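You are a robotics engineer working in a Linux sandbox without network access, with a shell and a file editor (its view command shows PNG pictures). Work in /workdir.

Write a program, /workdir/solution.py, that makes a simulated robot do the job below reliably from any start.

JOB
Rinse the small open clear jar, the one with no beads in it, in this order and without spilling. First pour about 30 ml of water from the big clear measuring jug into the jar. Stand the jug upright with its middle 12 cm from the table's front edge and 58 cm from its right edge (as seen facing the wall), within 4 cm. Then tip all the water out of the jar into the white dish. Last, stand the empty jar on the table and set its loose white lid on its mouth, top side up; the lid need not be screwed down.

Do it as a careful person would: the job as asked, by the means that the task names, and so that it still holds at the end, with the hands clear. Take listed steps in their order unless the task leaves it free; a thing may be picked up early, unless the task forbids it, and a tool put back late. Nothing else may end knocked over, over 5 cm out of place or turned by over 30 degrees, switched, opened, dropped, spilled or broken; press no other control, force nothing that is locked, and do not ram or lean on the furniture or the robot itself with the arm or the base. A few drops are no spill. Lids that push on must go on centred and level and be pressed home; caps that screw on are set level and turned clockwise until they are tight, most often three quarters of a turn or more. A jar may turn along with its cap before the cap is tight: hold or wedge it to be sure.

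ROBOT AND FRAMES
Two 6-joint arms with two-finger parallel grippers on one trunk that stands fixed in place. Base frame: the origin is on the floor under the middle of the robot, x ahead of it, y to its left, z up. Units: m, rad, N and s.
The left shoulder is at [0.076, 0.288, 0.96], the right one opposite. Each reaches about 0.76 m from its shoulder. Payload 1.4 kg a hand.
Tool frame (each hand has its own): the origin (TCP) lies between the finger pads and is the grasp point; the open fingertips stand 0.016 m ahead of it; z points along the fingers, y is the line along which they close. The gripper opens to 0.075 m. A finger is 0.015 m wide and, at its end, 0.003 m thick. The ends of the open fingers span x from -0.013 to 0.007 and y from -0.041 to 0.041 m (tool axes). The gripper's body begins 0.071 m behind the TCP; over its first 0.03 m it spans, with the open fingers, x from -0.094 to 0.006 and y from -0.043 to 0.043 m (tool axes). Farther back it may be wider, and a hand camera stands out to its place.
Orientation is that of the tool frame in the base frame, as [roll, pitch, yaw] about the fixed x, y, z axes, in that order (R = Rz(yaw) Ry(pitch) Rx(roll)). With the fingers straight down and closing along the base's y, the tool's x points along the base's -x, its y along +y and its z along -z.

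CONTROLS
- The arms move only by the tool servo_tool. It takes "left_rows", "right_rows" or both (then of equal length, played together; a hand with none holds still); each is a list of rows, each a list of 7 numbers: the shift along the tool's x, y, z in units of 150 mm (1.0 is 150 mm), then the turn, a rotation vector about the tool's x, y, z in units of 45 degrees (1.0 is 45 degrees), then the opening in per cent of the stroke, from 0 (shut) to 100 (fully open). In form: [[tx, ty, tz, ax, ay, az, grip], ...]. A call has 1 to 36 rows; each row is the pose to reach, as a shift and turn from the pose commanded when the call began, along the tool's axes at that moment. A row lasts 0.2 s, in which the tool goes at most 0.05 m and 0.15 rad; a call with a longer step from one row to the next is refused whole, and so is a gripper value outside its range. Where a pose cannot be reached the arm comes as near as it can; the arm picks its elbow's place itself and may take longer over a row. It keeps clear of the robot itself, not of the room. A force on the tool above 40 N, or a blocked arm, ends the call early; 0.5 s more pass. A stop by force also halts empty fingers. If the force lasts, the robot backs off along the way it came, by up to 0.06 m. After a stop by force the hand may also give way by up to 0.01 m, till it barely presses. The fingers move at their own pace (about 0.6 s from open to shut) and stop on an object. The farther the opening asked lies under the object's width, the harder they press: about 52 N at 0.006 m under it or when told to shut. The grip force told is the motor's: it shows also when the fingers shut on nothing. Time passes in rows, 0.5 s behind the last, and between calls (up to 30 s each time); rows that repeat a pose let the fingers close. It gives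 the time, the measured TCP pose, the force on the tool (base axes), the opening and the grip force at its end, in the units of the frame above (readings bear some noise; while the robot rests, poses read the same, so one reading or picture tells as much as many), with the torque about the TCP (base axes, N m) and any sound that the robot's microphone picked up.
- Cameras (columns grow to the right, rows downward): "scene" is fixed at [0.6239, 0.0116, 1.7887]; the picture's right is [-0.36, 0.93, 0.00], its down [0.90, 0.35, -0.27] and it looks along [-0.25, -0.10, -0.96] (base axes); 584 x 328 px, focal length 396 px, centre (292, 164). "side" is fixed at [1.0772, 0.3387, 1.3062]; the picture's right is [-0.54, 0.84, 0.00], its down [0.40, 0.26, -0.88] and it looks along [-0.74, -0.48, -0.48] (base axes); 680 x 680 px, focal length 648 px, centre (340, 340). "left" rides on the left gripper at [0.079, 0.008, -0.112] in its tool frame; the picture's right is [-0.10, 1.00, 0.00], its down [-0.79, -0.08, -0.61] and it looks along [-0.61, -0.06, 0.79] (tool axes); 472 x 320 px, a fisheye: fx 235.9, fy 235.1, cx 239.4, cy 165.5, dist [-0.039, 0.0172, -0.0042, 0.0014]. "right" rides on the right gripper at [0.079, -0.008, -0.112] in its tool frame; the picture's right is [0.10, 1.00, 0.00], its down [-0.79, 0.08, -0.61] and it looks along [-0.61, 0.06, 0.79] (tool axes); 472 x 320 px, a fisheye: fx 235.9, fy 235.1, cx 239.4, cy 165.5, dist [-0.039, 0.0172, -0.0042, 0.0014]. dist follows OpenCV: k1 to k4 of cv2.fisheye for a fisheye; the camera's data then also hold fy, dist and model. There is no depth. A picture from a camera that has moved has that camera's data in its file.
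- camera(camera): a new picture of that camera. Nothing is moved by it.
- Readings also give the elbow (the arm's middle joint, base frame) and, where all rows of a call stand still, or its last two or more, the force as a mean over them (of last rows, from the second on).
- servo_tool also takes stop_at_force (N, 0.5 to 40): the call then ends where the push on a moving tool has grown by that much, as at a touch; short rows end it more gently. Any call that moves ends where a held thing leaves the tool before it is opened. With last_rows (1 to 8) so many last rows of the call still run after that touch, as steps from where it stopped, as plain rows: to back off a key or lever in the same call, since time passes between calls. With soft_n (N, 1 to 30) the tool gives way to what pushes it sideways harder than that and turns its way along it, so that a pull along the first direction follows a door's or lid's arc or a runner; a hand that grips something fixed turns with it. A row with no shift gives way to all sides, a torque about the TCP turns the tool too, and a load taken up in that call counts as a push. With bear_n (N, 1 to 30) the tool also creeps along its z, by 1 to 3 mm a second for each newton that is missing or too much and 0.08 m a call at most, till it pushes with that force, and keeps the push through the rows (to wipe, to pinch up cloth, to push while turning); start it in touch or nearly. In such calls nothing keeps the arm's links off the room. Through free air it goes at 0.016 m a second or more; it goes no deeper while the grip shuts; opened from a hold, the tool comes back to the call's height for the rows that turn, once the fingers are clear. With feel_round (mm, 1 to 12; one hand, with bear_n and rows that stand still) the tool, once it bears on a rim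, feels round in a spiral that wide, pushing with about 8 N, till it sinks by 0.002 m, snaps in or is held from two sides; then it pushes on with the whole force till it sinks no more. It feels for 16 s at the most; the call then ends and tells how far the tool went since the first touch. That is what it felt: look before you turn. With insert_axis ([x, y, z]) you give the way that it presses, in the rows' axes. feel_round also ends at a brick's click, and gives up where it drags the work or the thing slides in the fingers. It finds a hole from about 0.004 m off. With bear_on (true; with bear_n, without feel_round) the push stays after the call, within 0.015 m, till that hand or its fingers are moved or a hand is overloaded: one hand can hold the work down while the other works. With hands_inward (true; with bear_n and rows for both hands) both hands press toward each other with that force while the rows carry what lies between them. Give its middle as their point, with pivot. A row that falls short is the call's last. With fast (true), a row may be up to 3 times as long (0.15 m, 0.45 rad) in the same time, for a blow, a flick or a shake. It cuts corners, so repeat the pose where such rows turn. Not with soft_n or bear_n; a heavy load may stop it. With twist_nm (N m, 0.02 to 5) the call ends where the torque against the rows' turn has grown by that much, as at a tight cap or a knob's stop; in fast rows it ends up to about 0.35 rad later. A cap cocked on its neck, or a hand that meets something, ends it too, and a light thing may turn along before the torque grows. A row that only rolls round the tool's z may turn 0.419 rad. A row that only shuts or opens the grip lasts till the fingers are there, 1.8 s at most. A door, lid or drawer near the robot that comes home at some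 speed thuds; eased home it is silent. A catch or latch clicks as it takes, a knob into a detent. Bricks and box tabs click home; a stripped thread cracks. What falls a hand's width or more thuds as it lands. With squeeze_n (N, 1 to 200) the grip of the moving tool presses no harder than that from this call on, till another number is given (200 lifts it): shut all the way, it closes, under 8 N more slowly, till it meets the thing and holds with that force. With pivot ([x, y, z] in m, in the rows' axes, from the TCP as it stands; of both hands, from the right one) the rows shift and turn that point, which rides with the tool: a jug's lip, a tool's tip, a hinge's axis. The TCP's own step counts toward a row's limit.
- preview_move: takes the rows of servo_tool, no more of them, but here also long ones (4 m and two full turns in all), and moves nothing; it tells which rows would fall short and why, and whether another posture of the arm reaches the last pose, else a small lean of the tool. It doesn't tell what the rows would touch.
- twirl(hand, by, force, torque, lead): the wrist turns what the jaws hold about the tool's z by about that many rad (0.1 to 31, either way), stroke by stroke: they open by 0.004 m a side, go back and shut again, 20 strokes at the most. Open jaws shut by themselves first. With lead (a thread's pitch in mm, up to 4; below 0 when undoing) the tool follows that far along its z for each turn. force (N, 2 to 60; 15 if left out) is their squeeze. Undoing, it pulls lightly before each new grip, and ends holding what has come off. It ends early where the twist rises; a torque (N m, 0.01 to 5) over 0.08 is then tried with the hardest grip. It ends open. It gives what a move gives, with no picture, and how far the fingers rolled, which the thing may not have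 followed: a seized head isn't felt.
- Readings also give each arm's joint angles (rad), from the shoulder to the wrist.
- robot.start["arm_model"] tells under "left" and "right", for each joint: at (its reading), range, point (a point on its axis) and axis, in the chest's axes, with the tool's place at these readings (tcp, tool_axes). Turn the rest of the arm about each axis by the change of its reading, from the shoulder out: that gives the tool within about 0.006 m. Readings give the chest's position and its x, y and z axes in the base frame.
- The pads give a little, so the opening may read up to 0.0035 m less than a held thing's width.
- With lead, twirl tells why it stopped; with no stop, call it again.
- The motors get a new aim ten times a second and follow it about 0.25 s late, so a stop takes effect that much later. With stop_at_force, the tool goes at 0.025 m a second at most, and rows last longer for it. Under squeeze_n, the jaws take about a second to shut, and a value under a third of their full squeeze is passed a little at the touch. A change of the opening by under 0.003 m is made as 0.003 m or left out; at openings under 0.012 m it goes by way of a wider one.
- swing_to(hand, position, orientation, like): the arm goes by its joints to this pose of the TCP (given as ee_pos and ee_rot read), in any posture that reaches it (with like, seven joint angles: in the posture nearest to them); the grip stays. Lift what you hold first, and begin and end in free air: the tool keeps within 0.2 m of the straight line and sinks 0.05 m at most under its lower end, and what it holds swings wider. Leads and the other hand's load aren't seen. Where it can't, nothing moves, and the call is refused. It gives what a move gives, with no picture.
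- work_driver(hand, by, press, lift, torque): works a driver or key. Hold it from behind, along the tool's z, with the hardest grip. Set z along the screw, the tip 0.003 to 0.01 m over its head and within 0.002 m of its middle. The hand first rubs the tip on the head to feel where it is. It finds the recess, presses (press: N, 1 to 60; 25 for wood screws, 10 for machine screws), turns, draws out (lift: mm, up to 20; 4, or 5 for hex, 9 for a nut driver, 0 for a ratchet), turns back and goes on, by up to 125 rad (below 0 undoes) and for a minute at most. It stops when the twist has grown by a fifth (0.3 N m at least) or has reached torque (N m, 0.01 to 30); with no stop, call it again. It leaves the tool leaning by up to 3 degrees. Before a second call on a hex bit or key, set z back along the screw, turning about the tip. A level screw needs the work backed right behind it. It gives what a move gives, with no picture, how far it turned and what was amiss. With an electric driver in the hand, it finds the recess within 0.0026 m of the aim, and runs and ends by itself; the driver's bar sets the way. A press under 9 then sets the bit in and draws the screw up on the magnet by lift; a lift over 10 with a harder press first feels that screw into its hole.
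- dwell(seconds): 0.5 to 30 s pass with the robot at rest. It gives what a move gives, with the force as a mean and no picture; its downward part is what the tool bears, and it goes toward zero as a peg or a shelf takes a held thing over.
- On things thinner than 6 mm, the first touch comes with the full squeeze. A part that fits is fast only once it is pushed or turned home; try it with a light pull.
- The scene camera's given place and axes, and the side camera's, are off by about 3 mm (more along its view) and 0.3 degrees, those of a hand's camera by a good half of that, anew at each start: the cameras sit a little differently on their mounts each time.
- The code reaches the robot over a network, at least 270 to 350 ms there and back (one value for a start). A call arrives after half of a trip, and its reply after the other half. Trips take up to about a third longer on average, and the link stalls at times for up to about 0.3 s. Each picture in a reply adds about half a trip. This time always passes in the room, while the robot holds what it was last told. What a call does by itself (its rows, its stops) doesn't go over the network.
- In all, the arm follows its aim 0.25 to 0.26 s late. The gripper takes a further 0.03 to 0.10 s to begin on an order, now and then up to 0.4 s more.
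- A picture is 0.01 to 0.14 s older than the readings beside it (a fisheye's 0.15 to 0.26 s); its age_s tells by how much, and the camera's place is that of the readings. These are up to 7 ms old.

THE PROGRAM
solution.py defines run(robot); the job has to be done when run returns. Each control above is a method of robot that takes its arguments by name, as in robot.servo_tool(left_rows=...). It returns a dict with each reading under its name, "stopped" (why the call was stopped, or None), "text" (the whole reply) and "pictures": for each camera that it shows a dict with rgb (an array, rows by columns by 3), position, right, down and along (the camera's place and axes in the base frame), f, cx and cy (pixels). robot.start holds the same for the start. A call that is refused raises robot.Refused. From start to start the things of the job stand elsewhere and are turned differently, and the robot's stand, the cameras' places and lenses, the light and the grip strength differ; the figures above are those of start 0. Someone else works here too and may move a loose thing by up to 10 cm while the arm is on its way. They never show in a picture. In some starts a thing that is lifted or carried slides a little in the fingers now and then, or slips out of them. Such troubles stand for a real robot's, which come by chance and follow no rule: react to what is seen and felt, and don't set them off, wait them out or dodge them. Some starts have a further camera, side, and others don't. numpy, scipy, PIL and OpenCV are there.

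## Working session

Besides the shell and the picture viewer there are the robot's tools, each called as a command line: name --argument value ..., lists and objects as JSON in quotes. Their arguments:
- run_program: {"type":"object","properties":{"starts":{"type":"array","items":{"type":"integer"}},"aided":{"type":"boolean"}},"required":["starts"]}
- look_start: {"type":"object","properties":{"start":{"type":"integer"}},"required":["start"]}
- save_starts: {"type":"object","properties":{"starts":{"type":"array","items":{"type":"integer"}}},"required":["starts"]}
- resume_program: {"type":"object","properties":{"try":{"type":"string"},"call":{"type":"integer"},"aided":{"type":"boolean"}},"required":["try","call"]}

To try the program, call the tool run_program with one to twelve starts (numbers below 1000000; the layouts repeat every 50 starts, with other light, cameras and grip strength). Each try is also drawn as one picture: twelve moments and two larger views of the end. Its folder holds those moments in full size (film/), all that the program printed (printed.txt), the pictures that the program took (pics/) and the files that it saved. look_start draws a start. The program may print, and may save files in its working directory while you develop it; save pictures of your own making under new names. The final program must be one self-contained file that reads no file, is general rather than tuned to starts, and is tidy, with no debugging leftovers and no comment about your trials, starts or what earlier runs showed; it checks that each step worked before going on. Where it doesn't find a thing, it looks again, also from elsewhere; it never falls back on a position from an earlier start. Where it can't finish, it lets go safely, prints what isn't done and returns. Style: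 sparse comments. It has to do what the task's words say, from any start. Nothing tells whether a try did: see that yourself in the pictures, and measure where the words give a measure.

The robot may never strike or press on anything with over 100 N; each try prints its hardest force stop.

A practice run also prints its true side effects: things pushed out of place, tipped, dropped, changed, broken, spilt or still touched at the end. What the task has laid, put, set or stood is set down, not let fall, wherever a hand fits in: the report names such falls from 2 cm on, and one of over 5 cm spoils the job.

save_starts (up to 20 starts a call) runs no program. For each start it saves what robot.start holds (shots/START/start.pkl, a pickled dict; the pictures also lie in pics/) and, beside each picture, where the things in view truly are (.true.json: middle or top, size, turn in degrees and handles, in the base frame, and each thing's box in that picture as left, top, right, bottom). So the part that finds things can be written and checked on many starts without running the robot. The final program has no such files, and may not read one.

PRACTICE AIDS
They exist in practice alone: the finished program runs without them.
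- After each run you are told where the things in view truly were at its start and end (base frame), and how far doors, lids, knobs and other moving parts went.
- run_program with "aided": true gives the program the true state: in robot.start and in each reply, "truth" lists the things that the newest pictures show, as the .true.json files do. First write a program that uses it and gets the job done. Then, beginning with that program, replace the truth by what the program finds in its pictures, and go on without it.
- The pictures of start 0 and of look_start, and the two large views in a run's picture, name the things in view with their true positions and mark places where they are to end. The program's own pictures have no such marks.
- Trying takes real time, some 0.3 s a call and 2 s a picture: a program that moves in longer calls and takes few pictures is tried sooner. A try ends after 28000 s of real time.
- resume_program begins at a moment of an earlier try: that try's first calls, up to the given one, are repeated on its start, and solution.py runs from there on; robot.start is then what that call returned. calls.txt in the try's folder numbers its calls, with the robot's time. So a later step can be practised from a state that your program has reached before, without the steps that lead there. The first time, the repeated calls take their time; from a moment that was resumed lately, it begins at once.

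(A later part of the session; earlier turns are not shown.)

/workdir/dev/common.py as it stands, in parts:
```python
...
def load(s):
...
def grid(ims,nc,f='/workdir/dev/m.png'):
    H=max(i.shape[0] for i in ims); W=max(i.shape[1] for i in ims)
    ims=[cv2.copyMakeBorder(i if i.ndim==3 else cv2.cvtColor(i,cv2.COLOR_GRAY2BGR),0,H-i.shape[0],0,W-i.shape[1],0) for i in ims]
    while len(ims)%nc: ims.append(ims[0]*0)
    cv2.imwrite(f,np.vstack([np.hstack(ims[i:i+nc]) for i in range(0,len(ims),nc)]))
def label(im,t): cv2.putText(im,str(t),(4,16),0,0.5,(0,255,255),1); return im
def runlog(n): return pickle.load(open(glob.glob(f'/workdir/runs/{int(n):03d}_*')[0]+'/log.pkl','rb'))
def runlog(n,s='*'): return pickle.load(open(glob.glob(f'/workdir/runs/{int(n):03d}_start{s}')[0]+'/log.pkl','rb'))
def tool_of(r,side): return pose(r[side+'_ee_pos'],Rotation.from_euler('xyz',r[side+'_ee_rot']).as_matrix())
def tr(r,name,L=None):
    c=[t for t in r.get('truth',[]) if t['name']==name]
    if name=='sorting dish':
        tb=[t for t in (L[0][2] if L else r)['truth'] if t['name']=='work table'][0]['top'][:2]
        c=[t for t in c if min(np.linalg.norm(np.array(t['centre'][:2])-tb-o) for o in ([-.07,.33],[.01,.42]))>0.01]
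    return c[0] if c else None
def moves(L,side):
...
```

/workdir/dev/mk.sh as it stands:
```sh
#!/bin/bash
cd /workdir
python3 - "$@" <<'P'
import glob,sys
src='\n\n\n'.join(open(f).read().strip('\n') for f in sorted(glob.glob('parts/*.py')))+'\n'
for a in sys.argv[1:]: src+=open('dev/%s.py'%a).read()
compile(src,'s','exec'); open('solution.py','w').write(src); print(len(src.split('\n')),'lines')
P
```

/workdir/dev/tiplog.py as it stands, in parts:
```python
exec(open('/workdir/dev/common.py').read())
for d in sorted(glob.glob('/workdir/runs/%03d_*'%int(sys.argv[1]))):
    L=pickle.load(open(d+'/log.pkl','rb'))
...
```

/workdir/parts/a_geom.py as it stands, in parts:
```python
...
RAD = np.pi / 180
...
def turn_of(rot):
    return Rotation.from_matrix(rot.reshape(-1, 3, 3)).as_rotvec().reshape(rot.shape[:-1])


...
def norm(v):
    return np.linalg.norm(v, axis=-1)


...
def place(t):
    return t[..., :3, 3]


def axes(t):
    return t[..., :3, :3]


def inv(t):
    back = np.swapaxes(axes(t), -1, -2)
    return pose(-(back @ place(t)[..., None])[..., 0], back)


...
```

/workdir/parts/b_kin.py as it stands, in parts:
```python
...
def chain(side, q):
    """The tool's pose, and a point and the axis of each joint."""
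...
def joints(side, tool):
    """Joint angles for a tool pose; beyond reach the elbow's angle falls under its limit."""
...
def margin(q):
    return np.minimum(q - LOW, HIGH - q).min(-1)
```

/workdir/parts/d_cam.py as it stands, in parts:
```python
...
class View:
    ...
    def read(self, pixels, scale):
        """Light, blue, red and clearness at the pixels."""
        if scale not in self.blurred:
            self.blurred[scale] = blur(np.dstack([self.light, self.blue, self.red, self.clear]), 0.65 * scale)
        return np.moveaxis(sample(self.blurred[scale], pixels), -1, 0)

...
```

run_program --starts '[100,101,102,103,104,106,107,108,109,110,111,112]'

```text
start 100: the program ran to its end; ended at 402 s after 170 calls; force stops 0; side effects: none; picture: runs/039_start100/film.png
truly, at the start (base frame, m): water jug middle [0.561, -0.297, 0.832], turned -95.0 degrees; spare bead jar middle [0.619, 0.098, 0.789], turned -128.0 degrees; work table top [0.8, 0.0, 0.76], turned -90.0 degrees; sorting dish middle [0.476, 0.191, 0.772], turned -60.0 degrees; jar lid middle [0.5, 0.1, 0.766], turned -90.0 degrees
truly, at the end (base frame, m): water jug middle [0.523, -0.172, 0.832], turned -120.0 degrees; spare bead jar middle [0.479, 0.024, 0.789], turned -44.0 degrees; work table top [0.8, 0.0, 0.76], turned -90.0 degrees; sorting dish middle [0.476, 0.191, 0.772], turned -60.0 degrees; jar lid middle [0.479, 0.024, 0.818], turned -90.0 degrees
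truly, parts that move: round-nose pliers handle turns from 0 (shut) to 15 (open) degrees: -0 at the start, -0 to -0 on the way, -0 at the end; flat-nose pliers handle turns from 0 (shut) to 24 (open) degrees: -0 at the start, -0 to -0 on the way, -0 at the end
About 29 ml are in the jar.
Done.

start 101: the program ran to its end; ended at 314 s after 146 calls; force stops 0; side effects: none; picture: runs/039_start101/film.png
truly, at the start (base frame, m): water jug middle [0.547, -0.219, 0.832], turned 180.0 degrees; spare bead jar middle [0.439, 0.116, 0.789], turned 56.0 degrees; work table top [0.7, 0.1, 0.76], turned -90.0 degrees; sorting dish middle [0.484, 0.358, 0.772], turned -95.0 degrees; jar lid middle [0.4, 0.2, 0.766], turned -90.0 degrees; sponge middle [0.63, -0.43, 0.776]; brass bangle middle [0.67, -0.32, 0.762], turned -90.0 degrees; steel bangle middle [0.7, -0.235, 0.762], turned -90.0 degrees; round-nose pliers handle middle [0.582, -0.005, 0.766], turned to -0.0 degrees (shut 0.0, open 15.0); round-nose pliers middle [0.607, -0.001, 0.766], turned -90.0 degrees
truly, at the end (base frame, m): water jug middle [0.423, -0.069, 0.832], turned -121.0 degrees; spare bead jar middle [0.487, 0.144, 0.789], turned -1.0 degrees; work table top [0.7, 0.1, 0.76], turned -90.0 degrees; sorting dish middle [0.484, 0.358, 0.772], turned -95.0 degrees; jar lid middle [0.487, 0.144, 0.818], turned -90.0 degrees
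truly, parts that move: round-nose pliers handle turns from 0 (shut) to 15 (open) degrees: -0 at the start, -0 to -0 on the way, -0 at the end; cleaner lid turns from 0 (shut) to 100 (open) degrees: -0 at the start, -0 to -0 on the way, -0 at the end; cleaner start key slides from 0 (shut) to 2 (open) mm: -0 at the start, -0 to -0 on the way, -0 at the end; flat-nose pliers handle turns from 0 (shut) to 24 (open) degrees: -0 at the start, -0 to -0 on the way, -0 at the end; kitchen scale tare button slides from 0 (shut) to 2 (open) mm: -0 at the start, -0 to -0 on the way, -0 at the end
About 29 ml are in the jar.
Done.

start 102: the program ran to its end; ended at 356 s after 157 calls; force stops 0; side effects: none; picture: runs/039_start102/film.png
truly, at the start (base frame, m): water jug middle [0.443, -0.232, 0.832], turned 102.0 degrees; spare bead jar middle [0.414, -0.03, 0.789], turned 21.0 degrees; work table top [0.7, 0.0, 0.76], turned -90.0 degrees; sorting dish middle [0.48, 0.215, 0.772], turned -10.0 degrees; jar lid middle [0.4, 0.1, 0.766], turned -90.0 degrees; sorting dish middle [0.63, 0.33, 0.772], turned -90.0 degrees
truly, at the end (base frame, m): water jug middle [0.423, -0.155, 0.832], turned -120.0 degrees; spare bead jar middle [0.388, 0.021, 0.789], turned -44.0 degrees; work table top [0.7, 0.0, 0.76], turned -90.0 degrees; sorting dish middle [0.48, 0.215, 0.772], turned -10.0 degrees; jar lid middle [0.388, 0.021, 0.818], turned -90.0 degrees; kitchen scale tare button middle [0.574, 0.565, 0.779], slid to -0.0 (shut 0.0, open 0.002)
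truly, parts that move: kitchen scale tare button slides from 0 (shut) to 2 (open) mm: -0 at the start, -0 to -0 on the way, -0 at the end; bead drop turns from -125 (shut) to 125 (open) degrees: -101.1 at the start, -101.1 to -101.1 on the way, -101.1 at the end; round-nose pliers handle turns from 0 (shut) to 15 (open) degrees: -0 at the start, -0 to -0 on the way, -0 at the end; bead drop turns from -125 (shut) to 125 (open) degrees: -101.1 at the start, -101.1 to -101.1 on the way, -101.1 at the end; bead drop turns from -125 (shut) to 125 (open) degrees: -67.2 at the start, -67.2 to -67.2 on the way, -67.2 at the end; bead drop turns from -125 (shut) to 125 (open) degrees: 101 at the start, 101 to 101 on the way, 101 at the end; bead drop turns from -136 (shut) to 125 (open) degrees: -128.7 at the start, -128.7 to -128.7 on the way, -128.7 at the end; bead drop turns from -125 (shut) to 133 (open) degrees: 125.6 at the start, 125.6 to 125.6 on the way, 125.6 at the end
About 29 ml are in the jar.
Done.

start 103: the program ran to its end; ended at 411 s after 174 calls; force stops 0; side effects: none; picture: runs/039_start103/film.png
truly, at the start (base frame, m): water jug middle [0.489, -0.247, 0.832], turned 69.0 degrees; spare bead jar middle [0.396, 0.013, 0.789], turned 83.0 degrees; work table top [0.75, 0.0, 0.76], turned -90.0 degrees; sorting dish middle [0.491, 0.235, 0.772], turned -151.0 degrees; jar lid middle [0.45, 0.1, 0.766], turned -90.0 degrees
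truly, at the end (base frame, m): water jug middle [0.474, -0.169, 0.832], turned -119.0 degrees; spare bead jar middle [0.489, 0.019, 0.789], turned 15.0 degrees; work table top [0.75, 0.0, 0.76], turned -90.0 degrees; sorting dish middle [0.491, 0.235, 0.772], turned -151.0 degrees; jar lid middle [0.489, 0.019, 0.818], turned -89.0 degrees
truly, parts that move: kitchen scale tare button slides from 0 (shut) to 2 (open) mm: -0 at the start, -0 to -0 on the way, -0 at the end; round-nose pliers handle turns from 0 (shut) to 15 (open) degrees: -0 at the start, -0 to -0 on the way, -0 at the end; bead drop turns from -125 (shut) to 125 (open) degrees: -101.1 at the start, -101.1 to -101.1 on the way, -101.1 at the end; flat-nose pliers handle turns from 0 (shut) to 24 (open) degrees: -0 at the start, -0 to -0 on the way, -0 at the end
About 30 ml are in the jar.
Done.

start 104: the program ran to its end; ended at 374 s after 163 calls; force stops 0; side effects: none; picture: runs/039_start104/film.png
truly, at the start (base frame, m): water jug middle [0.374, -0.233, 0.832], turned 109.0 degrees; spare bead jar middle [0.528, 0.059, 0.789], turned 50.0 degrees; work table top [0.7, 0.05, 0.76], turned -90.0 degrees; sorting dish middle [0.507, 0.331, 0.772], turned 164.0 degrees; jar lid middle [0.4, 0.15, 0.766], turned -90.0 degrees; brass bangle middle [0.67, -0.37, 0.762], turned -90.0 degrees; steel bangle middle [0.7, -0.285, 0.762], turned -90.0 degrees; sponge middle [0.63, -0.48, 0.776]; round-nose pliers handle middle [0.582, -0.055, 0.766], turned to -0.0 degrees (shut 0.0, open 15.0); round-nose pliers middle [0.607, -0.051, 0.766], turned -90.0 degrees; gift box lid middle [0.82, -0.31, 0.781], turned -90.0 degrees; gift box middle [0.82, -0.31,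 0.773], turned -90.0 degrees; phone middle [0.822, -0.104, 0.764], turned -105.0 degrees; cleaner start key middle [0.836, -0.516, 0.802], slid to -0.0 (shut 0.0, open 0.002); flat-nose pliers middle [0.789, -0.014, 0.765], turned -90.0 degrees; flat-nose pliers handle middle [0.784, 0.025, 0.764], turned to -0.0 degrees (shut 0.0, open 24.0)
truly, at the end (base frame, m): water jug middle [0.418, -0.113, 0.832], turned -120.0 degrees; spare bead jar middle [0.488, 0.107, 0.789], turned -4.0 degrees; work table top [0.7, 0.05, 0.76], turned -90.0 degrees; sorting dish middle [0.507, 0.331, 0.772], turned 164.0 degrees; jar lid middle [0.488, 0.107, 0.818], turned -90.0 degrees
truly, parts that move: round-nose pliers handle turns from 0 (shut) to 15 (open) degrees: -0 at the start, -0 to -0 on the way, -0 at the end; cleaner start key slides from 0 (shut) to 2 (open) mm: -0 at the start, -0 to -0 on the way, -0 at the end; flat-nose pliers handle turns from 0 (shut) to 24 (open) degrees: -0 at the start, -0 to -0 on the way, -0 at the end; bead drop turns from -125 (shut) to 125 (open) degrees: -101.1 at the start, -101.1 to -101.1 on the way, -101.1 at the end; kitchen scale tare button slides from 0 (shut) to 2 (open) mm: -0 at the start, -0 to -0 on the way, -0 at the end
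About 29 ml are in the jar.
Done.

start 106: the program ran to its end; ended at 397 s after 173 calls; force stops 0; side effects: none; picture: runs/039_start106/film.png
truly, at the start (base frame, m): water jug middle [0.549, -0.159, 0.832], turned -83.0 degrees; spare bead jar middle [0.523, 0.066, 0.789], turned 48.0 degrees; work table top [0.75, 0.1, 0.76], turned -90.0 degrees; sorting dish middle [0.539, 0.314, 0.772], turned 61.0 degrees; jar lid middle [0.45, 0.2, 0.766], turned -90.0 degrees; sponge middle [0.68, -0.43, 0.776]; brass bangle middle [0.72, -0.32, 0.762], turned -90.0 degrees; steel bangle middle [0.75, -0.235, 0.762], turned -90.0 degrees; round-nose pliers handle middle [0.632, -0.005, 0.766], turned to -0.0 degrees (shut 0.0, open 15.0); round-nose pliers middle [0.657, -0.001, 0.766], turned -90.0 degrees
truly, at the end (base frame, m): water jug middle [0.468, -0.077, 0.832], turned -122.0 degrees; spare bead jar middle [0.452, 0.101, 0.789], turned 42.0 degrees; work table top [0.75, 0.1, 0.76], turned -90.0 degrees; sorting dish middle [0.539, 0.314, 0.772], turned 61.0 degrees; jar lid middle [0.452, 0.101, 0.818], turned -93.0 degrees
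truly, parts that move: round-nose pliers handle turns from 0 (shut) to 15 (open) degrees: -0 at the start, -0 to -0 on the way, -0 at the end; cleaner start key slides from 0 (shut) to 2 (open) mm: -0 at the start, -0 to -0 on the way, -0 at the end; bead drop turns from -125 (shut) to 125 (open) degrees: -101.1 at the start, -101.1 to -101.1 on the way, -101.1 at the end; bead drop turns from -125 (shut) to 125 (open) degrees: -67.2 at the start, -67.2 to -67.2 on the way, -67.2 at the end; bead drop turns from -125 (shut) to 125 (open) degrees: 101 at the start, 101 to 101 on the way, 101 at the end; bead drop turns from -125 (shut) to 125 (open) degrees: -101.1 at the start, -101.1 to -101.1 on the way, -101.1 at the end; bead drop turns from -136 (shut) to 125 (open) degrees: -128.7 at the start, -128.7 to -128.7 on the way, -128.7 at the end; bead drop turns from -125 (shut) to 133 (open) degrees: 125.6 at the start, 125.6 to 125.6 on the way, 125.6 at the end
About 32 ml are in the jar.
While standing the jug at its place: the right arm stopped: out of reach.
Done.

start 107: the program ran to its end; ended at 378 s after 159 calls; force stops 0; side effects: none; picture: runs/039_start107/film.png
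truly, at the start (base frame, m): water jug middle [0.533, -0.205, 0.832], turned -48.0 degrees; spare bead jar middle [0.548, 0.087, 0.789], turned -175.0 degrees; work table top [0.7, 0.1, 0.76], turned -90.0 degrees; sorting dish middle [0.532, 0.225, 0.772], turned -100.0 degrees; jar lid middle [0.4, 0.2, 0.766], turned -90.0 degrees; sponge middle [0.63, -0.43, 0.776]; brass bangle middle [0.67, -0.32, 0.762], turned -90.0 degrees; steel bangle middle [0.7, -0.235, 0.762], turned -90.0 degrees; round-nose pliers handle middle [0.582, -0.005, 0.766], turned to -0.0 degrees (shut 0.0, open 15.0); round-nose pliers middle [0.607, -0.001, 0.766], turned -90.0 degrees
truly, at the end (base frame, m): water jug middle [0.418, -0.074, 0.832], turned -120.0 degrees; spare bead jar middle [0.459, 0.12, 0.789], turned 146.0 degrees; work table top [0.7, 0.1, 0.76], turned -90.0 degrees; sorting dish middle [0.532, 0.225, 0.772], turned -100.0 degrees; jar lid middle [0.459, 0.12, 0.818], turned -91.0 degrees
truly, parts that move: round-nose pliers handle turns from 0 (shut) to 15 (open) degrees: -0 at the start, -0 to -0 on the way, -0 at the end; cleaner lid turns from 0 (shut) to 100 (open) degrees: -0 at the start, -0 to -0 on the way, -0 at the end; bead drop turns from -125 (shut) to 125 (open) degrees: -101.1 at the start, -101.1 to -101.1 on the way, -101.1 at the end; cleaner start key slides from 0 (shut) to 2 (open) mm: -0 at the start, -0 to -0 on the way, -0 at the end
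About 28 ml are in the jar.
Done.

start 108: the program ran to its end; ended at 371 s after 153 calls; force stops 0; side effects: none; picture: runs/039_start108/film.png
truly, at the start (base frame, m): water jug middle [0.518, -0.148, 0.832], turned 3.0 degrees; spare bead jar middle [0.422, 0.116, 0.789], turned 17.0 degrees; work table top [0.7, 0.1, 0.76], turned -90.0 degrees; sorting dish middle [0.524, 0.293, 0.772], turned 7.0 degrees; jar lid middle [0.4, 0.2, 0.766], turned -90.0 degrees; sponge middle [0.63, -0.43, 0.776]; brass bangle middle [0.67, -0.32, 0.762], turned -90.0 degrees; steel bangle middle [0.7, -0.235, 0.762], turned -90.0 degrees; round-nose pliers handle middle [0.582, -0.005, 0.766], turned to -0.0 degrees (shut 0.0, open 15.0); round-nose pliers middle [0.607, -0.001, 0.766], turned -90.0 degrees; gift box lid middle [0.82, -0.26, 0.781], turned -90.0 degrees; gift box middle [0.82, -0.26, 0.773], turned -90.0 degrees
truly, at the end (base frame, m): water jug middle [0.421, -0.065, 0.832], turned -120.0 degrees; spare bead jar middle [0.385, 0.112, 0.789], turned -49.0 degrees; work table top [0.7, 0.1, 0.76], turned -90.0 degrees; sorting dish middle [0.524, 0.293, 0.772], turned 7.0 degrees; jar lid middle [0.385, 0.112, 0.818], turned -90.0 degrees
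truly, parts that move: round-nose pliers handle turns from 0 (shut) to 15 (open) degrees: -0 at the start, -0 to -0 on the way, -0 at the end; cleaner time key slides from 0 (shut) to 2 (open) mm: -0 at the start, -0 to -0 on the way, -0 at the end; cleaner start key slides from 0 (shut) to 2 (open) mm: -0 at the start, -0 to -0 on the way, -0 at the end; bead drop turns from -125 (shut) to 125 (open) degrees: -101.1 at the start, -101.1 to -101.1 on the way, -101.1 at the end; bead drop turns from -125 (shut) to 125 (open) degrees: -67.2 at the start, -67.2 to -67.2 on the way, -67.2 at the end; bead drop turns from -125 (shut) to 125 (open) degrees: 101 at the start, 101 to 101 on the way, 101 at the end; bead drop turns from -125 (shut) to 125 (open) degrees: -101.1 at the start, -101.1 to -101.1 on the way, -101.1 at the end
About 31 ml are in the jar.
Done.

start 109: the program ran to its end; ended at 376 s after 161 calls; force stops 0; side effects: none; picture: runs/039_start109/film.png
truly, at the start (base frame, m): water jug middle [0.47, -0.282, 0.832], turned 74.0 degrees; spare bead jar middle [0.571, 0.028, 0.789], turned -55.0 degrees; work table top [0.8, 0.0, 0.76], turned -90.0 degrees; sorting dish middle [0.54, 0.263, 0.772], turned -34.0 degrees; jar lid middle [0.5, 0.1, 0.766], turned -90.0 degrees
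truly, at the end (base frame, m): water jug middle [0.515, -0.168, 0.832], turned -149.0 degrees; spare bead jar middle [0.5, 0.006, 0.789], turned -115.0 degrees; work table top [0.8, 0.0, 0.76], turned -90.0 degrees; sorting dish middle [0.54, 0.263, 0.772], turned -34.0 degrees; jar lid middle [0.5, 0.006, 0.818], turned -100.0 degrees
truly, parts that move: kitchen scale tare button slides from 0 (shut) to 2 (open) mm: -0 at the start, -0 to -0 on the way, -0 at the end; round-nose pliers handle turns from 0 (shut) to 15 (open) degrees: -0 at the start, -0 to -0 on the way, -0 at the end; flat-nose pliers handle turns from 0 (shut) to 24 (open) degrees: -0 at the start, -0 to -0 on the way, -0 at the end
About 30 ml are in the jar.
Done.

start 110: the program ran to its end; ended at 482 s after 198 calls; force stops 0; side effects: none; picture: runs/039_start110/film.png
truly, at the start (base frame, m): water jug middle [0.547, -0.223, 0.832], turned -49.0 degrees; spare bead jar middle [0.591, 0.091, 0.789], turned -119.0 degrees; work table top [0.75, 0.1, 0.76], turned -90.0 degrees; sorting dish middle [0.503, 0.348, 0.772], turned 33.0 degrees; jar lid middle [0.45, 0.2, 0.766], turned -90.0 degrees; sponge middle [0.68, -0.43, 0.776]; brass bangle middle [0.72, -0.32, 0.762], turned -90.0 degrees; steel bangle middle [0.75, -0.235, 0.762], turned -90.0 degrees; round-nose pliers handle middle [0.632, -0.005, 0.766], turned to -0.0 degrees (shut 0.0, open 15.0); round-nose pliers middle [0.657, -0.001, 0.766], turned -90.0 degrees
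truly, at the end (base frame, m): water jug middle [0.471, -0.081, 0.832], turned -121.0 degrees; spare bead jar middle [0.507, 0.116, 0.789], turned -135.0 degrees; work table top [0.75, 0.1, 0.76], turned -90.0 degrees; sorting dish middle [0.503, 0.348, 0.772], turned 33.0 degrees; jar lid middle [0.507, 0.116, 0.818], turned -90.0 degrees
truly, parts that move: round-nose pliers handle turns from 0 (shut) to 15 (open) degrees: -0 at the start, -0 to -0 on the way, -0 at the end; cleaner time key slides from 0 (shut) to 2 (open) mm: -0 at the start, -0 to -0 on the way, -0 at the end; cleaner start key slides from 0 (shut) to 2 (open) mm: -0 at the start, -0 to -0 on the way, -0 at the end; flat-nose pliers handle turns from 0 (shut) to 24 (open) degrees: -0 at the start, -0 to -0 on the way, -0 at the end
While pouring 30 ml into the jar: the right arm stopped: stopped in row 26 (right hand): the arm was blocked; the commanded pose is now the measured one.
Done.

start 111: the program ran to its end; ended at 396 s after 171 calls; force stops 0; side effects: none; picture: runs/039_start111/film.png
truly, at the start (base frame, m): water jug middle [0.473, -0.204, 0.832], turned -157.0 degrees; spare bead jar middle [0.608, 0.119, 0.789], turned 113.0 degrees; work table top [0.8, 0.1, 0.76], turned -90.0 degrees; sorting dish middle [0.623, 0.212, 0.772], turned -71.0 degrees; jar lid middle [0.5, 0.2, 0.766], turned -90.0 degrees; sponge middle [0.73, -0.43, 0.776]; brass bangle middle [0.77, -0.32, 0.762], turned -90.0 degrees; steel bangle middle [0.8, -0.235, 0.762], turned -90.0 degrees; round-nose pliers handle middle [0.682, -0.005, 0.766], turned to -0.0 degrees (shut 0.0, open 15.0); round-nose pliers middle [0.707, -0.001, 0.766], turned -90.0 degrees
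truly, at the end (base frame, m): water jug middle [0.517, -0.067, 0.832], turned -101.0 degrees; spare bead jar middle [0.539, 0.275, 0.789], turned -169.0 degrees; work table top [0.8, 0.1, 0.76], turned -90.0 degrees; sorting dish middle [0.623, 0.212, 0.772], turned -71.0 degrees; jar lid middle [0.539, 0.275, 0.818], turned -89.0 degrees
truly, parts that move: round-nose pliers handle turns from 0 (shut) to 15 (open) degrees: -0 at the start, -0 to -0 on the way, -0 at the end; flat-nose pliers handle turns from 0 (shut) to 24 (open) degrees: -0 at the start, -0 to -0 on the way, -0 at the end; cleaner time key slides from 0 (shut) to 2 (open) mm: -0 at the start, -0 to -0 on the way, -0 at the end; cleaner start key slides from 0 (shut) to 2 (open) mm: -0 at the start, -0 to -0 on the way, -0 at the end; bead drop turns from -125 (shut) to 125 (open) degrees: -101.1 at the start, -101.1 to -101.1 on the way, -101.1 at the end; kitchen scale tare button slides from 0 (shut) to 2 (open) mm: -0 at the start, -0 to -0 on the way, -0 at the end
About 28 ml are in the jar.
Done.

start 112: the program ran to its end; ended at 363 s after 165 calls; force stops 0; side effects: none; picture: runs/039_start112/film.png
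truly, at the start (base frame, m): water jug middle [0.49, -0.288, 0.832], turned 82.0 degrees; spare bead jar middle [0.445, -0.008, 0.789], turned 129.0 degrees; work table top [0.75, 0.0, 0.76], turned -90.0 degrees; sorting dish middle [0.547, 0.191, 0.772], turned -22.0 degrees; jar lid middle [0.45, 0.1, 0.766], turned -90.0 degrees
truly, at the end (base frame, m): water jug middle [0.473, -0.167, 0.832], turned -110.0 degrees; spare bead jar middle [0.431, 0.192, 0.789], turned -132.0 degrees; work table top [0.75, 0.0, 0.76], turned -90.0 degrees; sorting dish middle [0.547, 0.191, 0.772], turned -22.0 degrees; jar lid middle [0.431, 0.192, 0.818], turned -90.0 degrees
truly, parts that move: kitchen scale tare button slides from 0 (shut) to 2 (open) mm: -0 at the start, -0 to -0 on the way, -0 at the end; round-nose pliers handle turns from 0 (shut) to 15 (open) degrees: -0 at the start, -0 to -0 on the way, -0 at the end; flat-nose pliers handle turns from 0 (shut) to 24 (open) degrees: -0 at the start, -0 to -0 on the way, -0 at the end; bead drop turns from -125 (shut) to 125 (open) degrees: -101.1 at the start, -101.1 to -101.1 on the way, -101.1 at the end
About 29 ml are in the jar.
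Done.
```

```bash
cd /workdir; ls runs/039_start110 runs/039_start110/film; ls runs/039_start110/pics | wc -l; grep -n -i -B3 -A6 "block" runs/039_start110/calls.txt | cut -c1-260; head -5 runs/039_start110/calls.txt | cut -c1-250; ls runs/039_start110/pics | tr '\n' ' ' | cut -c1-1500
```

```text
runs/039_start110:
calls.txt
film
film.png
pics
printed.txt
solution.py

runs/039_start110/film:
00_0s.png
01_28s.png
02_66s.png
03_90s.png
04_120s.png
05_164s.png
06_190s.png
07_256s.png
08_294s.png
09_363s.png
10_481s.png
11_482s.png
134
1 3.9 s servo_tool
2 4.2 s camera
3 9.1 s servo_tool
4 9.5 s camera
5 14.5 s servo_tool
000_left.json 000_left.png 000_right.json 000_right.png 000_scene.json 000_scene.png 000_side.json 000_side.png 002_left.json 002_left.png 005_left.json 005_left.png 008_left.json 008_left.png 012_right.json 012_right.png 015_right.json 015_right.png 018_right.json 018_right.png 019_scene.json 019_scene.png 022_right.json 022_right.png 024_right.json 024_right.png 029_left.json 029_left.png 043_scene.json 043_scene.png 060_right.json 060_right.png 062_right.json 062_right.png 065_scene.json 065_scene.png 067_left.json 067_left.png 071_left.json 071_left.png 074_scene.json 074_scene.png 082_left.json 082_left.png 083_scene.json 083_scene.png 085_left.json 085_left.png 086_scene.json 086_scene.png 088_left.json 088_left.png 089_scene.json 089_scene.png 091_left.json 091_left.png 092_scene.json 092_scene.png 094_left.json 094_left.png 096_left.json 096_left.png 098_left.json 098_left.png 100_left.json 100_left.png 102_left.json 102_left.png 104_left.json 104_left.png 107_left.json 107_left.png 109_left.json 109_left.png 111_left.json 111_left.png 113_left.json 113_left.png 115_left.json 115_left.png 117_left.json 117_left.png 119_left.json 119_left.png 122_left.json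 122_left.png 125_left.json 125_left.png 128_left.json 128_left.png 130_left.json 130_left.png 133_left.json 133_left.png 135_left.json 135_left.png 138_left.json 138_left.png 154_scene.json 154_scene.png 156_right.json 156_right.png 158_right.json 158_right.png 161_scene.json 161_scene.png 175_scene.json 175_scene.pn
```

View /workdir/runs/039_start110/film.png

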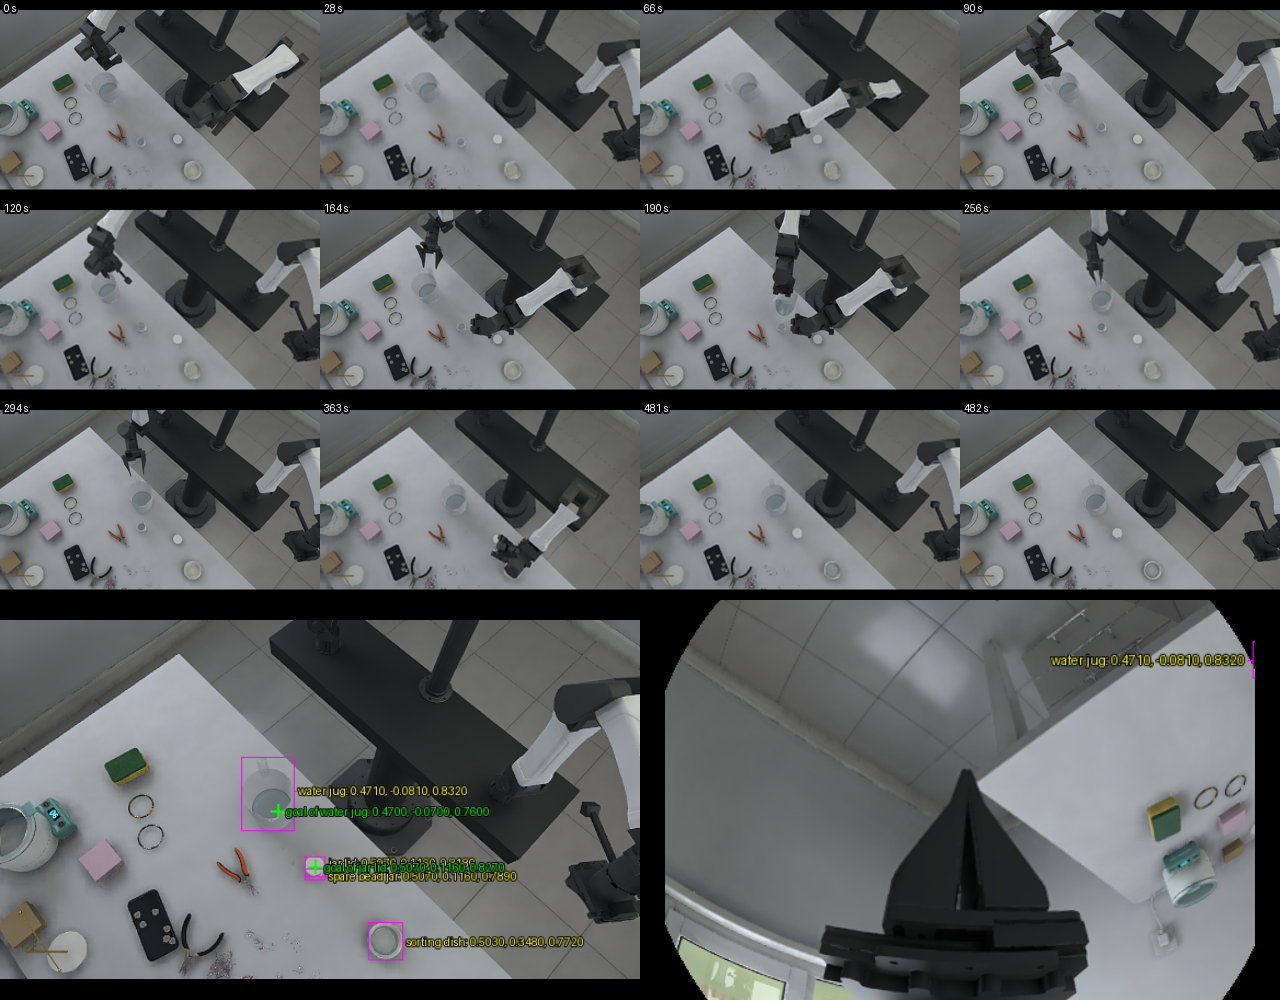

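```bash
cd /workdir; dev/mk.sh hooks
```

```text
1663 lines
```

run_program --starts '[106,110]' --aided true

```text
start 106: the program ran to its end; ended at 379 s after 169 calls; force stops 0; side effects: none; picture: runs/040_start106/film.png
truly, at the start (base frame, m): water jug middle [0.549, -0.159, 0.832], turned -83.0 degrees; spare bead jar middle [0.523, 0.066, 0.789], turned 48.0 degrees; work table top [0.75, 0.1, 0.76], turned -90.0 degrees; sorting dish middle [0.539, 0.314, 0.772], turned 61.0 degrees; jar lid middle [0.45, 0.2, 0.766], turned -90.0 degrees; sponge middle [0.68, -0.43, 0.776]; brass bangle middle [0.72, -0.32, 0.762], turned -90.0 degrees; steel bangle middle [0.75, -0.235, 0.762], turned -90.0 degrees; round-nose pliers handle middle [0.632, -0.005, 0.766], turned to -0.0 degrees (shut 0.0, open 15.0); round-nose pliers middle [0.657, -0.001, 0.766], turned -90.0 degrees
truly, at the end (base frame, m): water jug middle [0.465, -0.072, 0.832], turned -121.0 degrees; spare bead jar middle [0.448, 0.102, 0.789], turned 40.0 degrees; work table top [0.75, 0.1, 0.76], turned -90.0 degrees; sorting dish middle [0.539, 0.314, 0.772], turned 61.0 degrees; jar lid middle [0.448, 0.102, 0.818], turned -90.0 degrees
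truly, parts that move: round-nose pliers handle turns from 0 (shut) to 15 (open) degrees: -0 at the start, -0 to -0 on the way, -0 at the end; cleaner time key slides from 0 (shut) to 2 (open) mm: -0 at the start, -0 to -0 on the way, -0 at the end; cleaner start key slides from 0 (shut) to 2 (open) mm: -0 at the start, -0 to -0 on the way, -0 at the end; bead drop turns from -125 (shut) to 125 (open) degrees: -101.1 at the start, -101.1 to -101.1 on the way, -101.1 at the end; bead drop turns from -125 (shut) to 125 (open) degrees: -67.2 at the start, -67.2 to -67.2 on the way, -67.2 at the end; bead drop turns from -125 (shut) to 125 (open) degrees: 101 at the start, 101 to 101 on the way, 101 at the end; bead drop turns from -125 (shut) to 125 (open) degrees: -101.1 at the start, -101.1 to -101.1 on the way, -101.1 at the end; bead drop turns from -136 (shut) to 125 (open) degrees: -128.7 at the start, -128.7 to -128.7 on the way, -128.7 at the end
About 31 ml are in the jar.
Done.

start 110: the program ran to its end; ended at 458 s after 192 calls; force stops 0; side effects: none; picture: runs/040_start110/film.png
truly, at the start (base frame, m): water jug middle [0.547, -0.223, 0.832], turned -49.0 degrees; spare bead jar middle [0.591, 0.091, 0.789], turned -119.0 degrees; work table top [0.75, 0.1, 0.76], turned -90.0 degrees; sorting dish middle [0.503, 0.348, 0.772], turned 33.0 degrees; jar lid middle [0.45, 0.2, 0.766], turned -90.0 degrees; sponge middle [0.68, -0.43, 0.776]; brass bangle middle [0.72, -0.32, 0.762], turned -90.0 degrees; steel bangle middle [0.75, -0.235, 0.762], turned -90.0 degrees; round-nose pliers handle middle [0.632, -0.005, 0.766], turned to -0.0 degrees (shut 0.0, open 15.0); round-nose pliers middle [0.657, -0.001, 0.766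], turned -90.0 degrees
truly, at the end (base frame, m): water jug middle [0.462, -0.068, 0.832], turned -171.0 degrees; spare bead jar middle [0.509, 0.118, 0.789], turned -138.0 degrees; work table top [0.75, 0.1, 0.76], turned -90.0 degrees; sorting dish middle [0.503, 0.348, 0.772], turned 33.0 degrees; jar lid middle [0.509, 0.118, 0.818], turned -90.0 degrees
truly, parts that move: round-nose pliers handle turns from 0 (shut) to 15 (open) degrees: -0 at the start, -0 to -0 on the way, -0 at the end; cleaner time key slides from 0 (shut) to 2 (open) mm: -0 at the start, -0 to -0 on the way, -0 at the end; cleaner start key slides from 0 (shut) to 2 (open) mm: -0 at the start, -0 to -0 on the way, -0 at the end; flat-nose pliers handle turns from 0 (shut) to 24 (open) degrees: -0 at the start, -0 to -0 on the way, -0 at the end
About 29 ml are in the jar.
While standing the jug at its place: the right arm stopped: out of reach.
Done.
```

```bash
cd /workdir; export OMP_NUM_THREADS=1; grep -l "blocked" runs/*/log.txt; grep -H -E "!!" runs/03[0-9]*/log.txt runs/04*/log.txt | cut -c1-200; python3 - <<'P'
exec(open('dev/common.py').read())
L=runlog(40,110)
for i,(n,kw,r,nt) in enumerate(L):
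    if 'out of reach' in r.get('text',''):
        print(i,nt['where']); print(r['text'][:900])
        M=[m for m in moves(L,'right') if m[0]==i][0]
        print((M[1]/RAD).round(1)[::3]); print((margin(M[1])/RAD).round(1)); print(M[2]/RAD,M[3]/RAD)
P
```

```text
runs/028_start10/log.txt
runs/034_start34/log.txt
runs/030_start11/log.txt:206 t491 !! stopped in row 7 (left hand): the held thing left the tool; the commanded pose is now the measured one cap/set_lid
runs/031_start22/log.txt:123 t218 !! None stand_jug/set_down/let_go
runs/031_start22/log.txt:143 t291 !! stopped in row 14 (left hand): the force on the tool passed its limit at 40 N (the readings are from after the stop); the commanded pose is now the measured one em
runs/034_start34/log.txt:121 t232 !! stopped in row 29 (right hand): the arm was blocked; the commanded pose is now the measured one fill/pour
runs/034_start34/log.txt:164 t352 !! stopped in row 8 (left hand): the held thing left the tool; the commanded pose is now the measured one empty
runs/037_start39/log.txt:176 t367 !! stopped in row 8 (left hand): the held thing left the tool; the commanded pose is now the measured one empty
runs/037_start40/log.txt:110 t200 !! stopped in row 5 (left hand): the held thing left the tool; the commanded pose is now the measured one empty/lift
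runs/040_start110/log.txt:134 t272 !! None stand_jug/set_down/let_go
134 stand_jug/set_down/let_go
clock: 272.0
left_ee_pos: [0.2004, 0.5061, 1.0037]
left_ee_rot: [-3.131, 0.216, -2.258]
left_force: [0.9, 0.6, -0.7]
left_mean force: [1.4, 1.12, -0.43]
left_ft_torque: [0.05, -0.03, -0.05]
left_gripper_width: 0.0
left_finger_force: 41.9
left_joint angles: [-0.977, -0.113, 0.0, 1.824, 1.216, 1.539, -0.093]
left_elbow: [0.0539, 0.2919, 1.222]
right_ee_pos: [0.3885, -0.0687, 0.8841]
right_ee_rot: [2.419, 1.443, 2.578]
right_force: [0.2, 0.1, 0.6]
right_mean force: [0.08, 0.04, -0.14]
right_ft_torque: [-0.03, 0.03, -0.02]
right_gripper_width: 0.0601
right_finger_force: 0.0
right_joint angles: [0.871, 0.44, 0.0, 2.71, -1.456, 2.274, 0.166]
right_elbow: [0.1449, -0.199, 1.199]
right hand out of reach, approached as far as the arm can: row 1 (row 1: the arm can't take that pose from this posture; short by 0.0 m and 0.07 rad)
right joints allow a turn about the tool's z of: [0.524, -1.571]
ches
[[ 50.3  26.4 156.5 -81.6 -40.9  -9.7]]
[6.4]
[ 50.078   25.3035 155.3309 -82.8624 -40.4494 -10.0451] [ 49.8538  25.3385 155.3354 -83.4745 -40.2871  -9.5268]
```

```bash
cd /workdir; export OMP_NUM_THREADS=1; python3 - <<'P'
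exec(open('dev/common.py').read())
np.set_printoptions(precision=1)
L=runlog(34,34); i=121
print(L[i][2]['text'][300:1300])
M=[m for m in moves(L,'right') if m[0]==i][0]
print(len(M[1])); print((M[1]/RAD)[[0,5,10,15,20,24,26,28,-1]]); print(M[2]/RAD,M[3]/RAD)
print(L[i][3]['arms']['right']['weight'],L[i][3]['arms']['right']['bias']/RAD,L[i][3]['arms']['right']['skew']/RAD)
for j in range(i-3,i+12):
    t=tr(L[j][2],'water jug')
    if t: print(j,L[j][3]['where'],t['centre'],t['tilt'])
P
grep -E "watch_jug" runs/034_start34/log.txt | cut -c1-150; sed -n 139,150p runs/039_start110/calls.txt
```

```text
2209]
right_ee_pos: [0.3215, -0.0597, 0.9265]
right_ee_rot: [-2.983, 1.259, -2.288]
right_force: [-3.7, -1.9, 1.0]
right_ft_torque: [-0.09, 0.15, -0.02]
right_gripper_width: 0.0204
right_finger_force: 52.7
right_joint angles: [0.792, -0.234, 0.0, 2.813, -0.7, 1.672, -0.019]
right_elbow: [0.031, -0.3289, 1.217]
right joints allow a turn about the tool's z of: [2.094, -1.92]
chest position: [-0.0001, -0.0, 0.96]
chest axes: [[1.0, 0.0, 0.0], [0.0, 1.0, 0.0], [0.0, 0.0, 1.0]]
stops so far: 1
stopped in row 29 (right hand): the arm was blocked; the commanded pose is now the measured one
29
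[[ 43.3  16.7  93.1  33.9  -2.7   0.2]
 [ 43.5  10.3 102.   26.   -3.1   0.1]
 [ 43.9  -0.9 117.7  10.8  -3.8   0.1]
 [ 44.5 -11.4 134.8  -8.3  -4.8   0.7]
 [ 45.2 -16.9 149.4 -29.1  -5.7   1.1]
 [ 45.5 -15.5 157.1 -43.7  -6.2   1.5]
 [ 45.6 -14.8 159.2 -48.4  -6.4   1.6]
 [ 45.7 -14.5 159.9 -50.   -6.4   1.6]
 [ 45.7 -14.5 159.9 -50.   -6.4   1.6]]
[43.1 18.9 93.2 35.8 -2.3  0.5] [ 45.4 -13.4 161.2 -40.1  -5.8   1.1]
4.594851531246961 [ 0.2  0.4 -0.2  0.1 -0.2 -0.4] [ 0.   0.   0.   6.3  0.9 -3.3]
118 fill/pour [0.393, -0.022, 0.866] 59
119 fill/pour [0.393, -0.022, 0.866] 59
120 fill/pour/see [0.393, -0.022, 0.866] 59
121 fill/pour [0.365, -0.043, 0.849] 19
122 fill/pour [0.365, -0.043, 0.849] 19
123 recover/park [0.366, -0.044, 0.849] 19
124 recover/put_aside/set_down [0.403, -0.055, 0.852] 11
125 recover/put_aside/set_down [0.405, -0.055, 0.842] 10
126 recover/put_aside/set_down [0.404, -0.055, 0.842] 9
127 recover/put_aside/set_down [0.404, -0.055, 0.841] 8
128 recover/put_aside/set_down [0.401, -0.06, 0.833] 0
129 recover/put_aside/set_down/let_go [0.401, -0.06, 0.832] 0
130 recover/put_aside/set_down/let_go [0.401, -0.06, 0.832] 0
131 recover/park [0.401, -0.06, 0.832] 0
132 recover/park [0.401, -0.06, 0.832] 0
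65 t175 watch_jug [0.2, 0.6, 0.57, 0.59] tilt 23.0 true 22.8 lip err [-5.8 -4.5  7.2] true lip-jar [-42.6  -8.8 131.6]
68 t181 watch_jug [0.62, 0.54, 0.62, 0.54] tilt 33.3 true 33.6 lip err [-6.3 -3.8  8.3] true lip-jar [-15.8  -4.2 121.9]
71 t186 watch_jug [0.68, 0.69, 0.69, 0.67] tilt 53.1 true 51.7 lip err [-7.6  0.3  4.3] true lip-jar [-3.6 -8.9 88.5]
74 t190 watch_jug [0.84, 0.84, 0.83, 0.8] tilt 57.4 true 56.6 lip err [-8.   0.8  6.7] true lip-jar [-0.3 -9.7 79. ]
139 306.7 s servo_tool
140 309.2 s servo_tool
141 310.8 s servo_tool
142 312.1 s servo_tool
143 313.4 s servo_tool
144 315.7 s servo_tool
145 324.0 s servo_tool
146 324.3 s camera
147 328.9 s servo_tool
148 329.3 s camera
149 335.5 s servo_tool
150 335.9 s camera
```

```bash
cd /workdir; export OMP_NUM_THREADS=1; python3 - <<'P'
exec(open('dev/common.py').read())
np.set_printoptions(precision=1)
rows=[]
for d in sorted(glob.glob('runs/03[4-8]_*'))+sorted(glob.glob('runs/040*')):
    try: L=pickle.load(open(d+'/log.pkl','rb'))
    except: continue
    for i,P,q0,q1 in moves(L,'right'):
        if L[i][2].get('stopped') or L[i][0]=='swing_to': 
            print('stop',d,i,'cmd lean %.1f'%(180-P[-1,1:4].sum()/RAD), 'speed',(np.abs(np.diff(P[-4:],axis=0)).max(1)/RAD)); break
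        if 'out of reach' in L[i][2]['text']: break
        if L[i][3]['arms']['right']['holds']=='jug':
            A,B=chain('right',P[-1])[0],chain('right',q1)[0]
            rows.append((norm(place(A)-place(B))*1e3,norm(turn_of(axes(inv(A)@B)))/RAD,d[5:],i,L[i][3]['where'],len(P),(P[-1]-q1)/RAD))
rows.sort(key=lambda r:-r[0])
for r in rows[:12]: print('%.1f %.1f'%r[:2],*r[2:])
rows.sort(key=lambda r:-r[1]); print()
for r in rows[:5]: print('%.1f %.1f'%r[:2],*r[2:])
P
```

```text
stop runs/034_start34 121 cmd lean 84.6 speed [2.  1.2 0.4]
62.4 10.8 037_start38 46 fill/lift 5 [-0.1 -2.7 -1.7 -6.5  0.1 -0. ]
58.6 9.8 037_start42 42 fill/lift 5 [ 0.  -3.  -1.3 -5.4  0.6  0.1]
55.7 10.3 037_start38 45 fill/lift 8 [-0.2 -1.6 -1.7 -7.   0.3  0.2]
54.4 9.8 037_start42 41 fill/lift 8 [ 0.1 -1.7 -1.9 -6.1  0.6  0.1]
53.6 9.6 034_start32 43 fill/pour 2 [ 0.2 -1.8 -2.3 -5.5 -0.3 -0.2]
53.5 10.0 040_start106 56 fill/lift 8 [ 0.  -1.6 -1.7 -6.7  0.5  0.1]
53.4 9.5 034_start32 42 fill/pour 24 [ 0.2 -1.9 -2.3 -5.3 -0.2 -0.2]
53.2 9.4 040_start106 57 fill/lift 5 [ 0.1 -2.4 -1.1 -5.8  0.2  0.1]
52.6 9.5 034_start31 29 fill/lift 5 [-0.1 -2.7 -1.1 -5.8 -0.5  0.2]
52.3 9.6 038_start78 106 fill/pour 18 [ 0.1 -2.  -1.9 -5.6 -0.2 -0.3]
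51.4 9.4 034_start35 59 fill/pour 17 [ 0.1 -1.8 -2.  -5.6  0.  -0.2]
51.2 9.4 038_start78 107 fill/pour 2 [ 0.1 -2.  -1.8 -5.6 -0.3 -0.4]

62.4 10.8 037_start38 46 fill/lift 5 [-0.1 -2.7 -1.7 -6.5  0.1 -0. ]
55.7 10.3 037_start38 45 fill/lift 8 [-0.2 -1.6 -1.7 -7.   0.3  0.2]
49.0 10.2 034_start35 121 stand_jug/set_down 10 [-0.2 -0.4 -1.7 -8.   0.6  0.1]
50.6 10.0 034_start31 30 fill/pour 24 [-0.2 -2.  -1.6 -6.2  1.8  0.1]
53.5 10.0 040_start106 56 fill/lift 8 [ 0.  -1.6 -1.7 -6.7  0.5  0.1]
```

```bash
cd /workdir; export OMP_NUM_THREADS=1; cat > dev/fin.py <<'P'
# last pouring picture and final scene of each try of a clean run
exec(open('dev/common.py').read())
ims=[]
for d in sorted(glob.glob('runs/%03d_*'%int(sys.argv[1]))):
    P=sorted(glob.glob(d+'/pics/*.png'))[4:]; best=cur=[]
    for p in P:
        cur=cur+[p] if 'left' in p else []
        if len(cur)>len(best) and 'scene' in ''.join(P[:P.index(p)]) and P.index(p)<len(P)-12: best=cur
    im=cv2.imread(best[-1])[50:230,110:260]; im=cv2.resize(im,None,fx=1.7,fy=1.7,interpolation=cv2.INTER_CUBIC)
    im=np.uint8((im*(150/np.median(im))-150).clip(-93,65)*1.6+150)
    ims.append(label(im,d.split('start')[1]))
grid(ims,6)
P
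python3 dev/fin.py 39
```

```text
(no output)
```

View /workdir/dev/m.png

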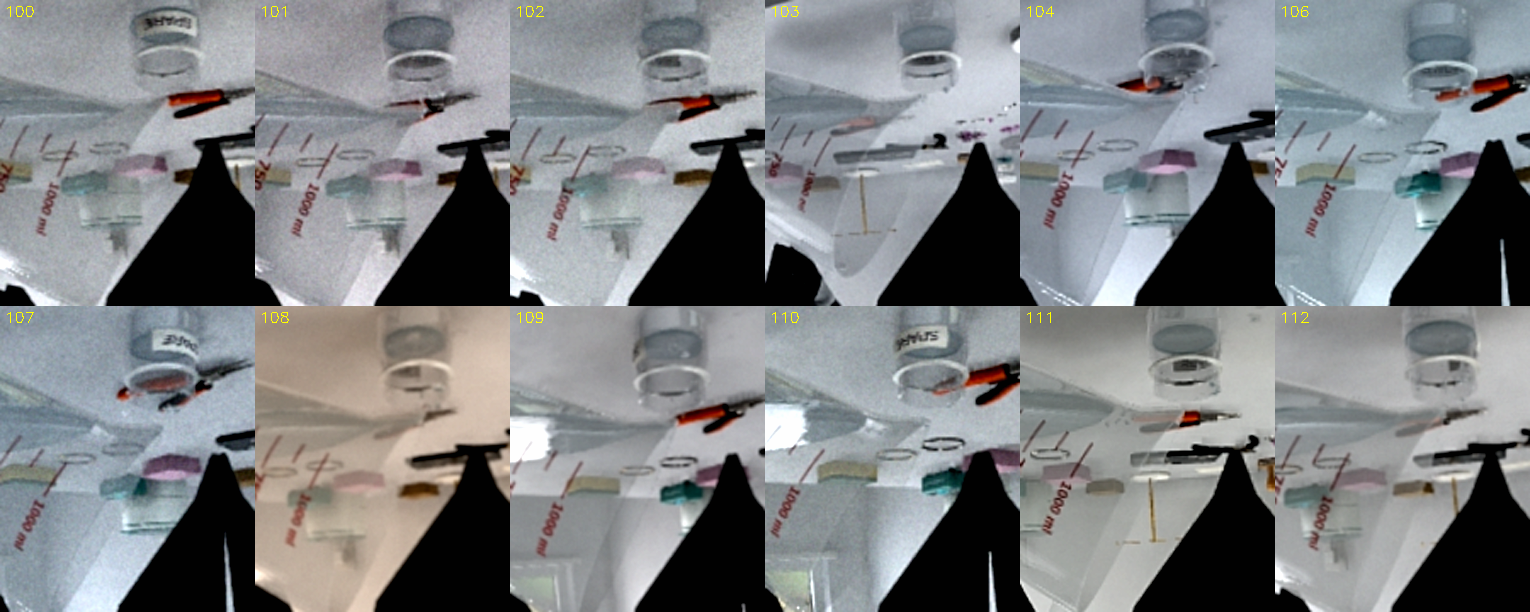

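```bash
cd /workdir; grep -B7 -A4 swing runs/039_start106/calls.txt; ls runs/039_start106/pics | grep png | tail -22 | tr '\n' ' '; export OMP_NUM_THREADS=1; python3 - <<'P'
exec(open('dev/common.py').read())
np.set_printoptions(precision=1)
rows=[]
for d in sorted(glob.glob('runs/03[1-8]_*'))+sorted(glob.glob('runs/040*')):
    try: L=pickle.load(open(d+'/log.pkl','rb'))
    except: continue
    for i,(n,kw,r,nt) in enumerate(L):
        if n=='servo_tool' and 'right_rows' in kw and len(kw['right_rows'])==1 and nt['where'].endswith('stand_jug/set_down/let_go'):
            q=joints('right',tool_of(L[i-1][2],'right')); rows.append((q[3]/RAD,d[5:],q/RAD,'out of reach' in r['text']))
rows.sort(key=lambda r:r[0])
for r in rows[:12]: print(*r[1:])
P
```

```text
115 226.6 s servo_tool
116 230.6 s servo_tool
117 232.6 s servo_tool
118 235.0 s servo_tool
119 236.6 s servo_tool
120 237.8 s servo_tool
121 239.4 s servo_tool
122 240.4 s swing_to
123 241.4 s servo_tool
124 243.6 s servo_tool
125 248.4 s servo_tool
126 253.0 s servo_tool
118_left.png 121_left.png 123_left.png 125_left.png 127_left.png 129_left.png 131_left.png 133_left.png 137_left.png 154_scene.png 156_right.png 158_right.png 162_left.png 164_left.png 166_left.png 173_scene.png 183_left.png 186_left.png 188_left.png 192_left.png 204_left.png 206_scene.png 040_start110 [ 50.1  25.3 155.3 -82.9 -40.4 -10. ] True
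031_start22 [  3.8  28.6 154.  -79.8  46.1  12.7] True
037_start39 [  1.2  24.2 158.2 -79.2  50.4  11.2] False
034_start35 [ 16.8  29.5 150.4 -77.3  13.    2.8] False
034_start32 [ -0.1  27.  156.4 -76.2  38.    9.8] False
034_start28 [  0.9  22.8 160.2 -75.8  54.6  17.7] False
038_start78 [  0.3  19.4 163.  -75.2  55.2  18.3] False
038_start89 [  1.9  22.8 155.4 -74.8  50.   11.1] False
031_start25 [ -1.2  23.1 158.6 -73.7  40.5  13.5] False
031_start17 [  0.3  21.8 160.9 -73.4  55.   17.9] False
031_start10 [ 11.3  25.1 149.7 -73.3  45.6  11.9] False
040_start106 [ 10.   26.6 149.3 -72.   46.7  14.6] False
```

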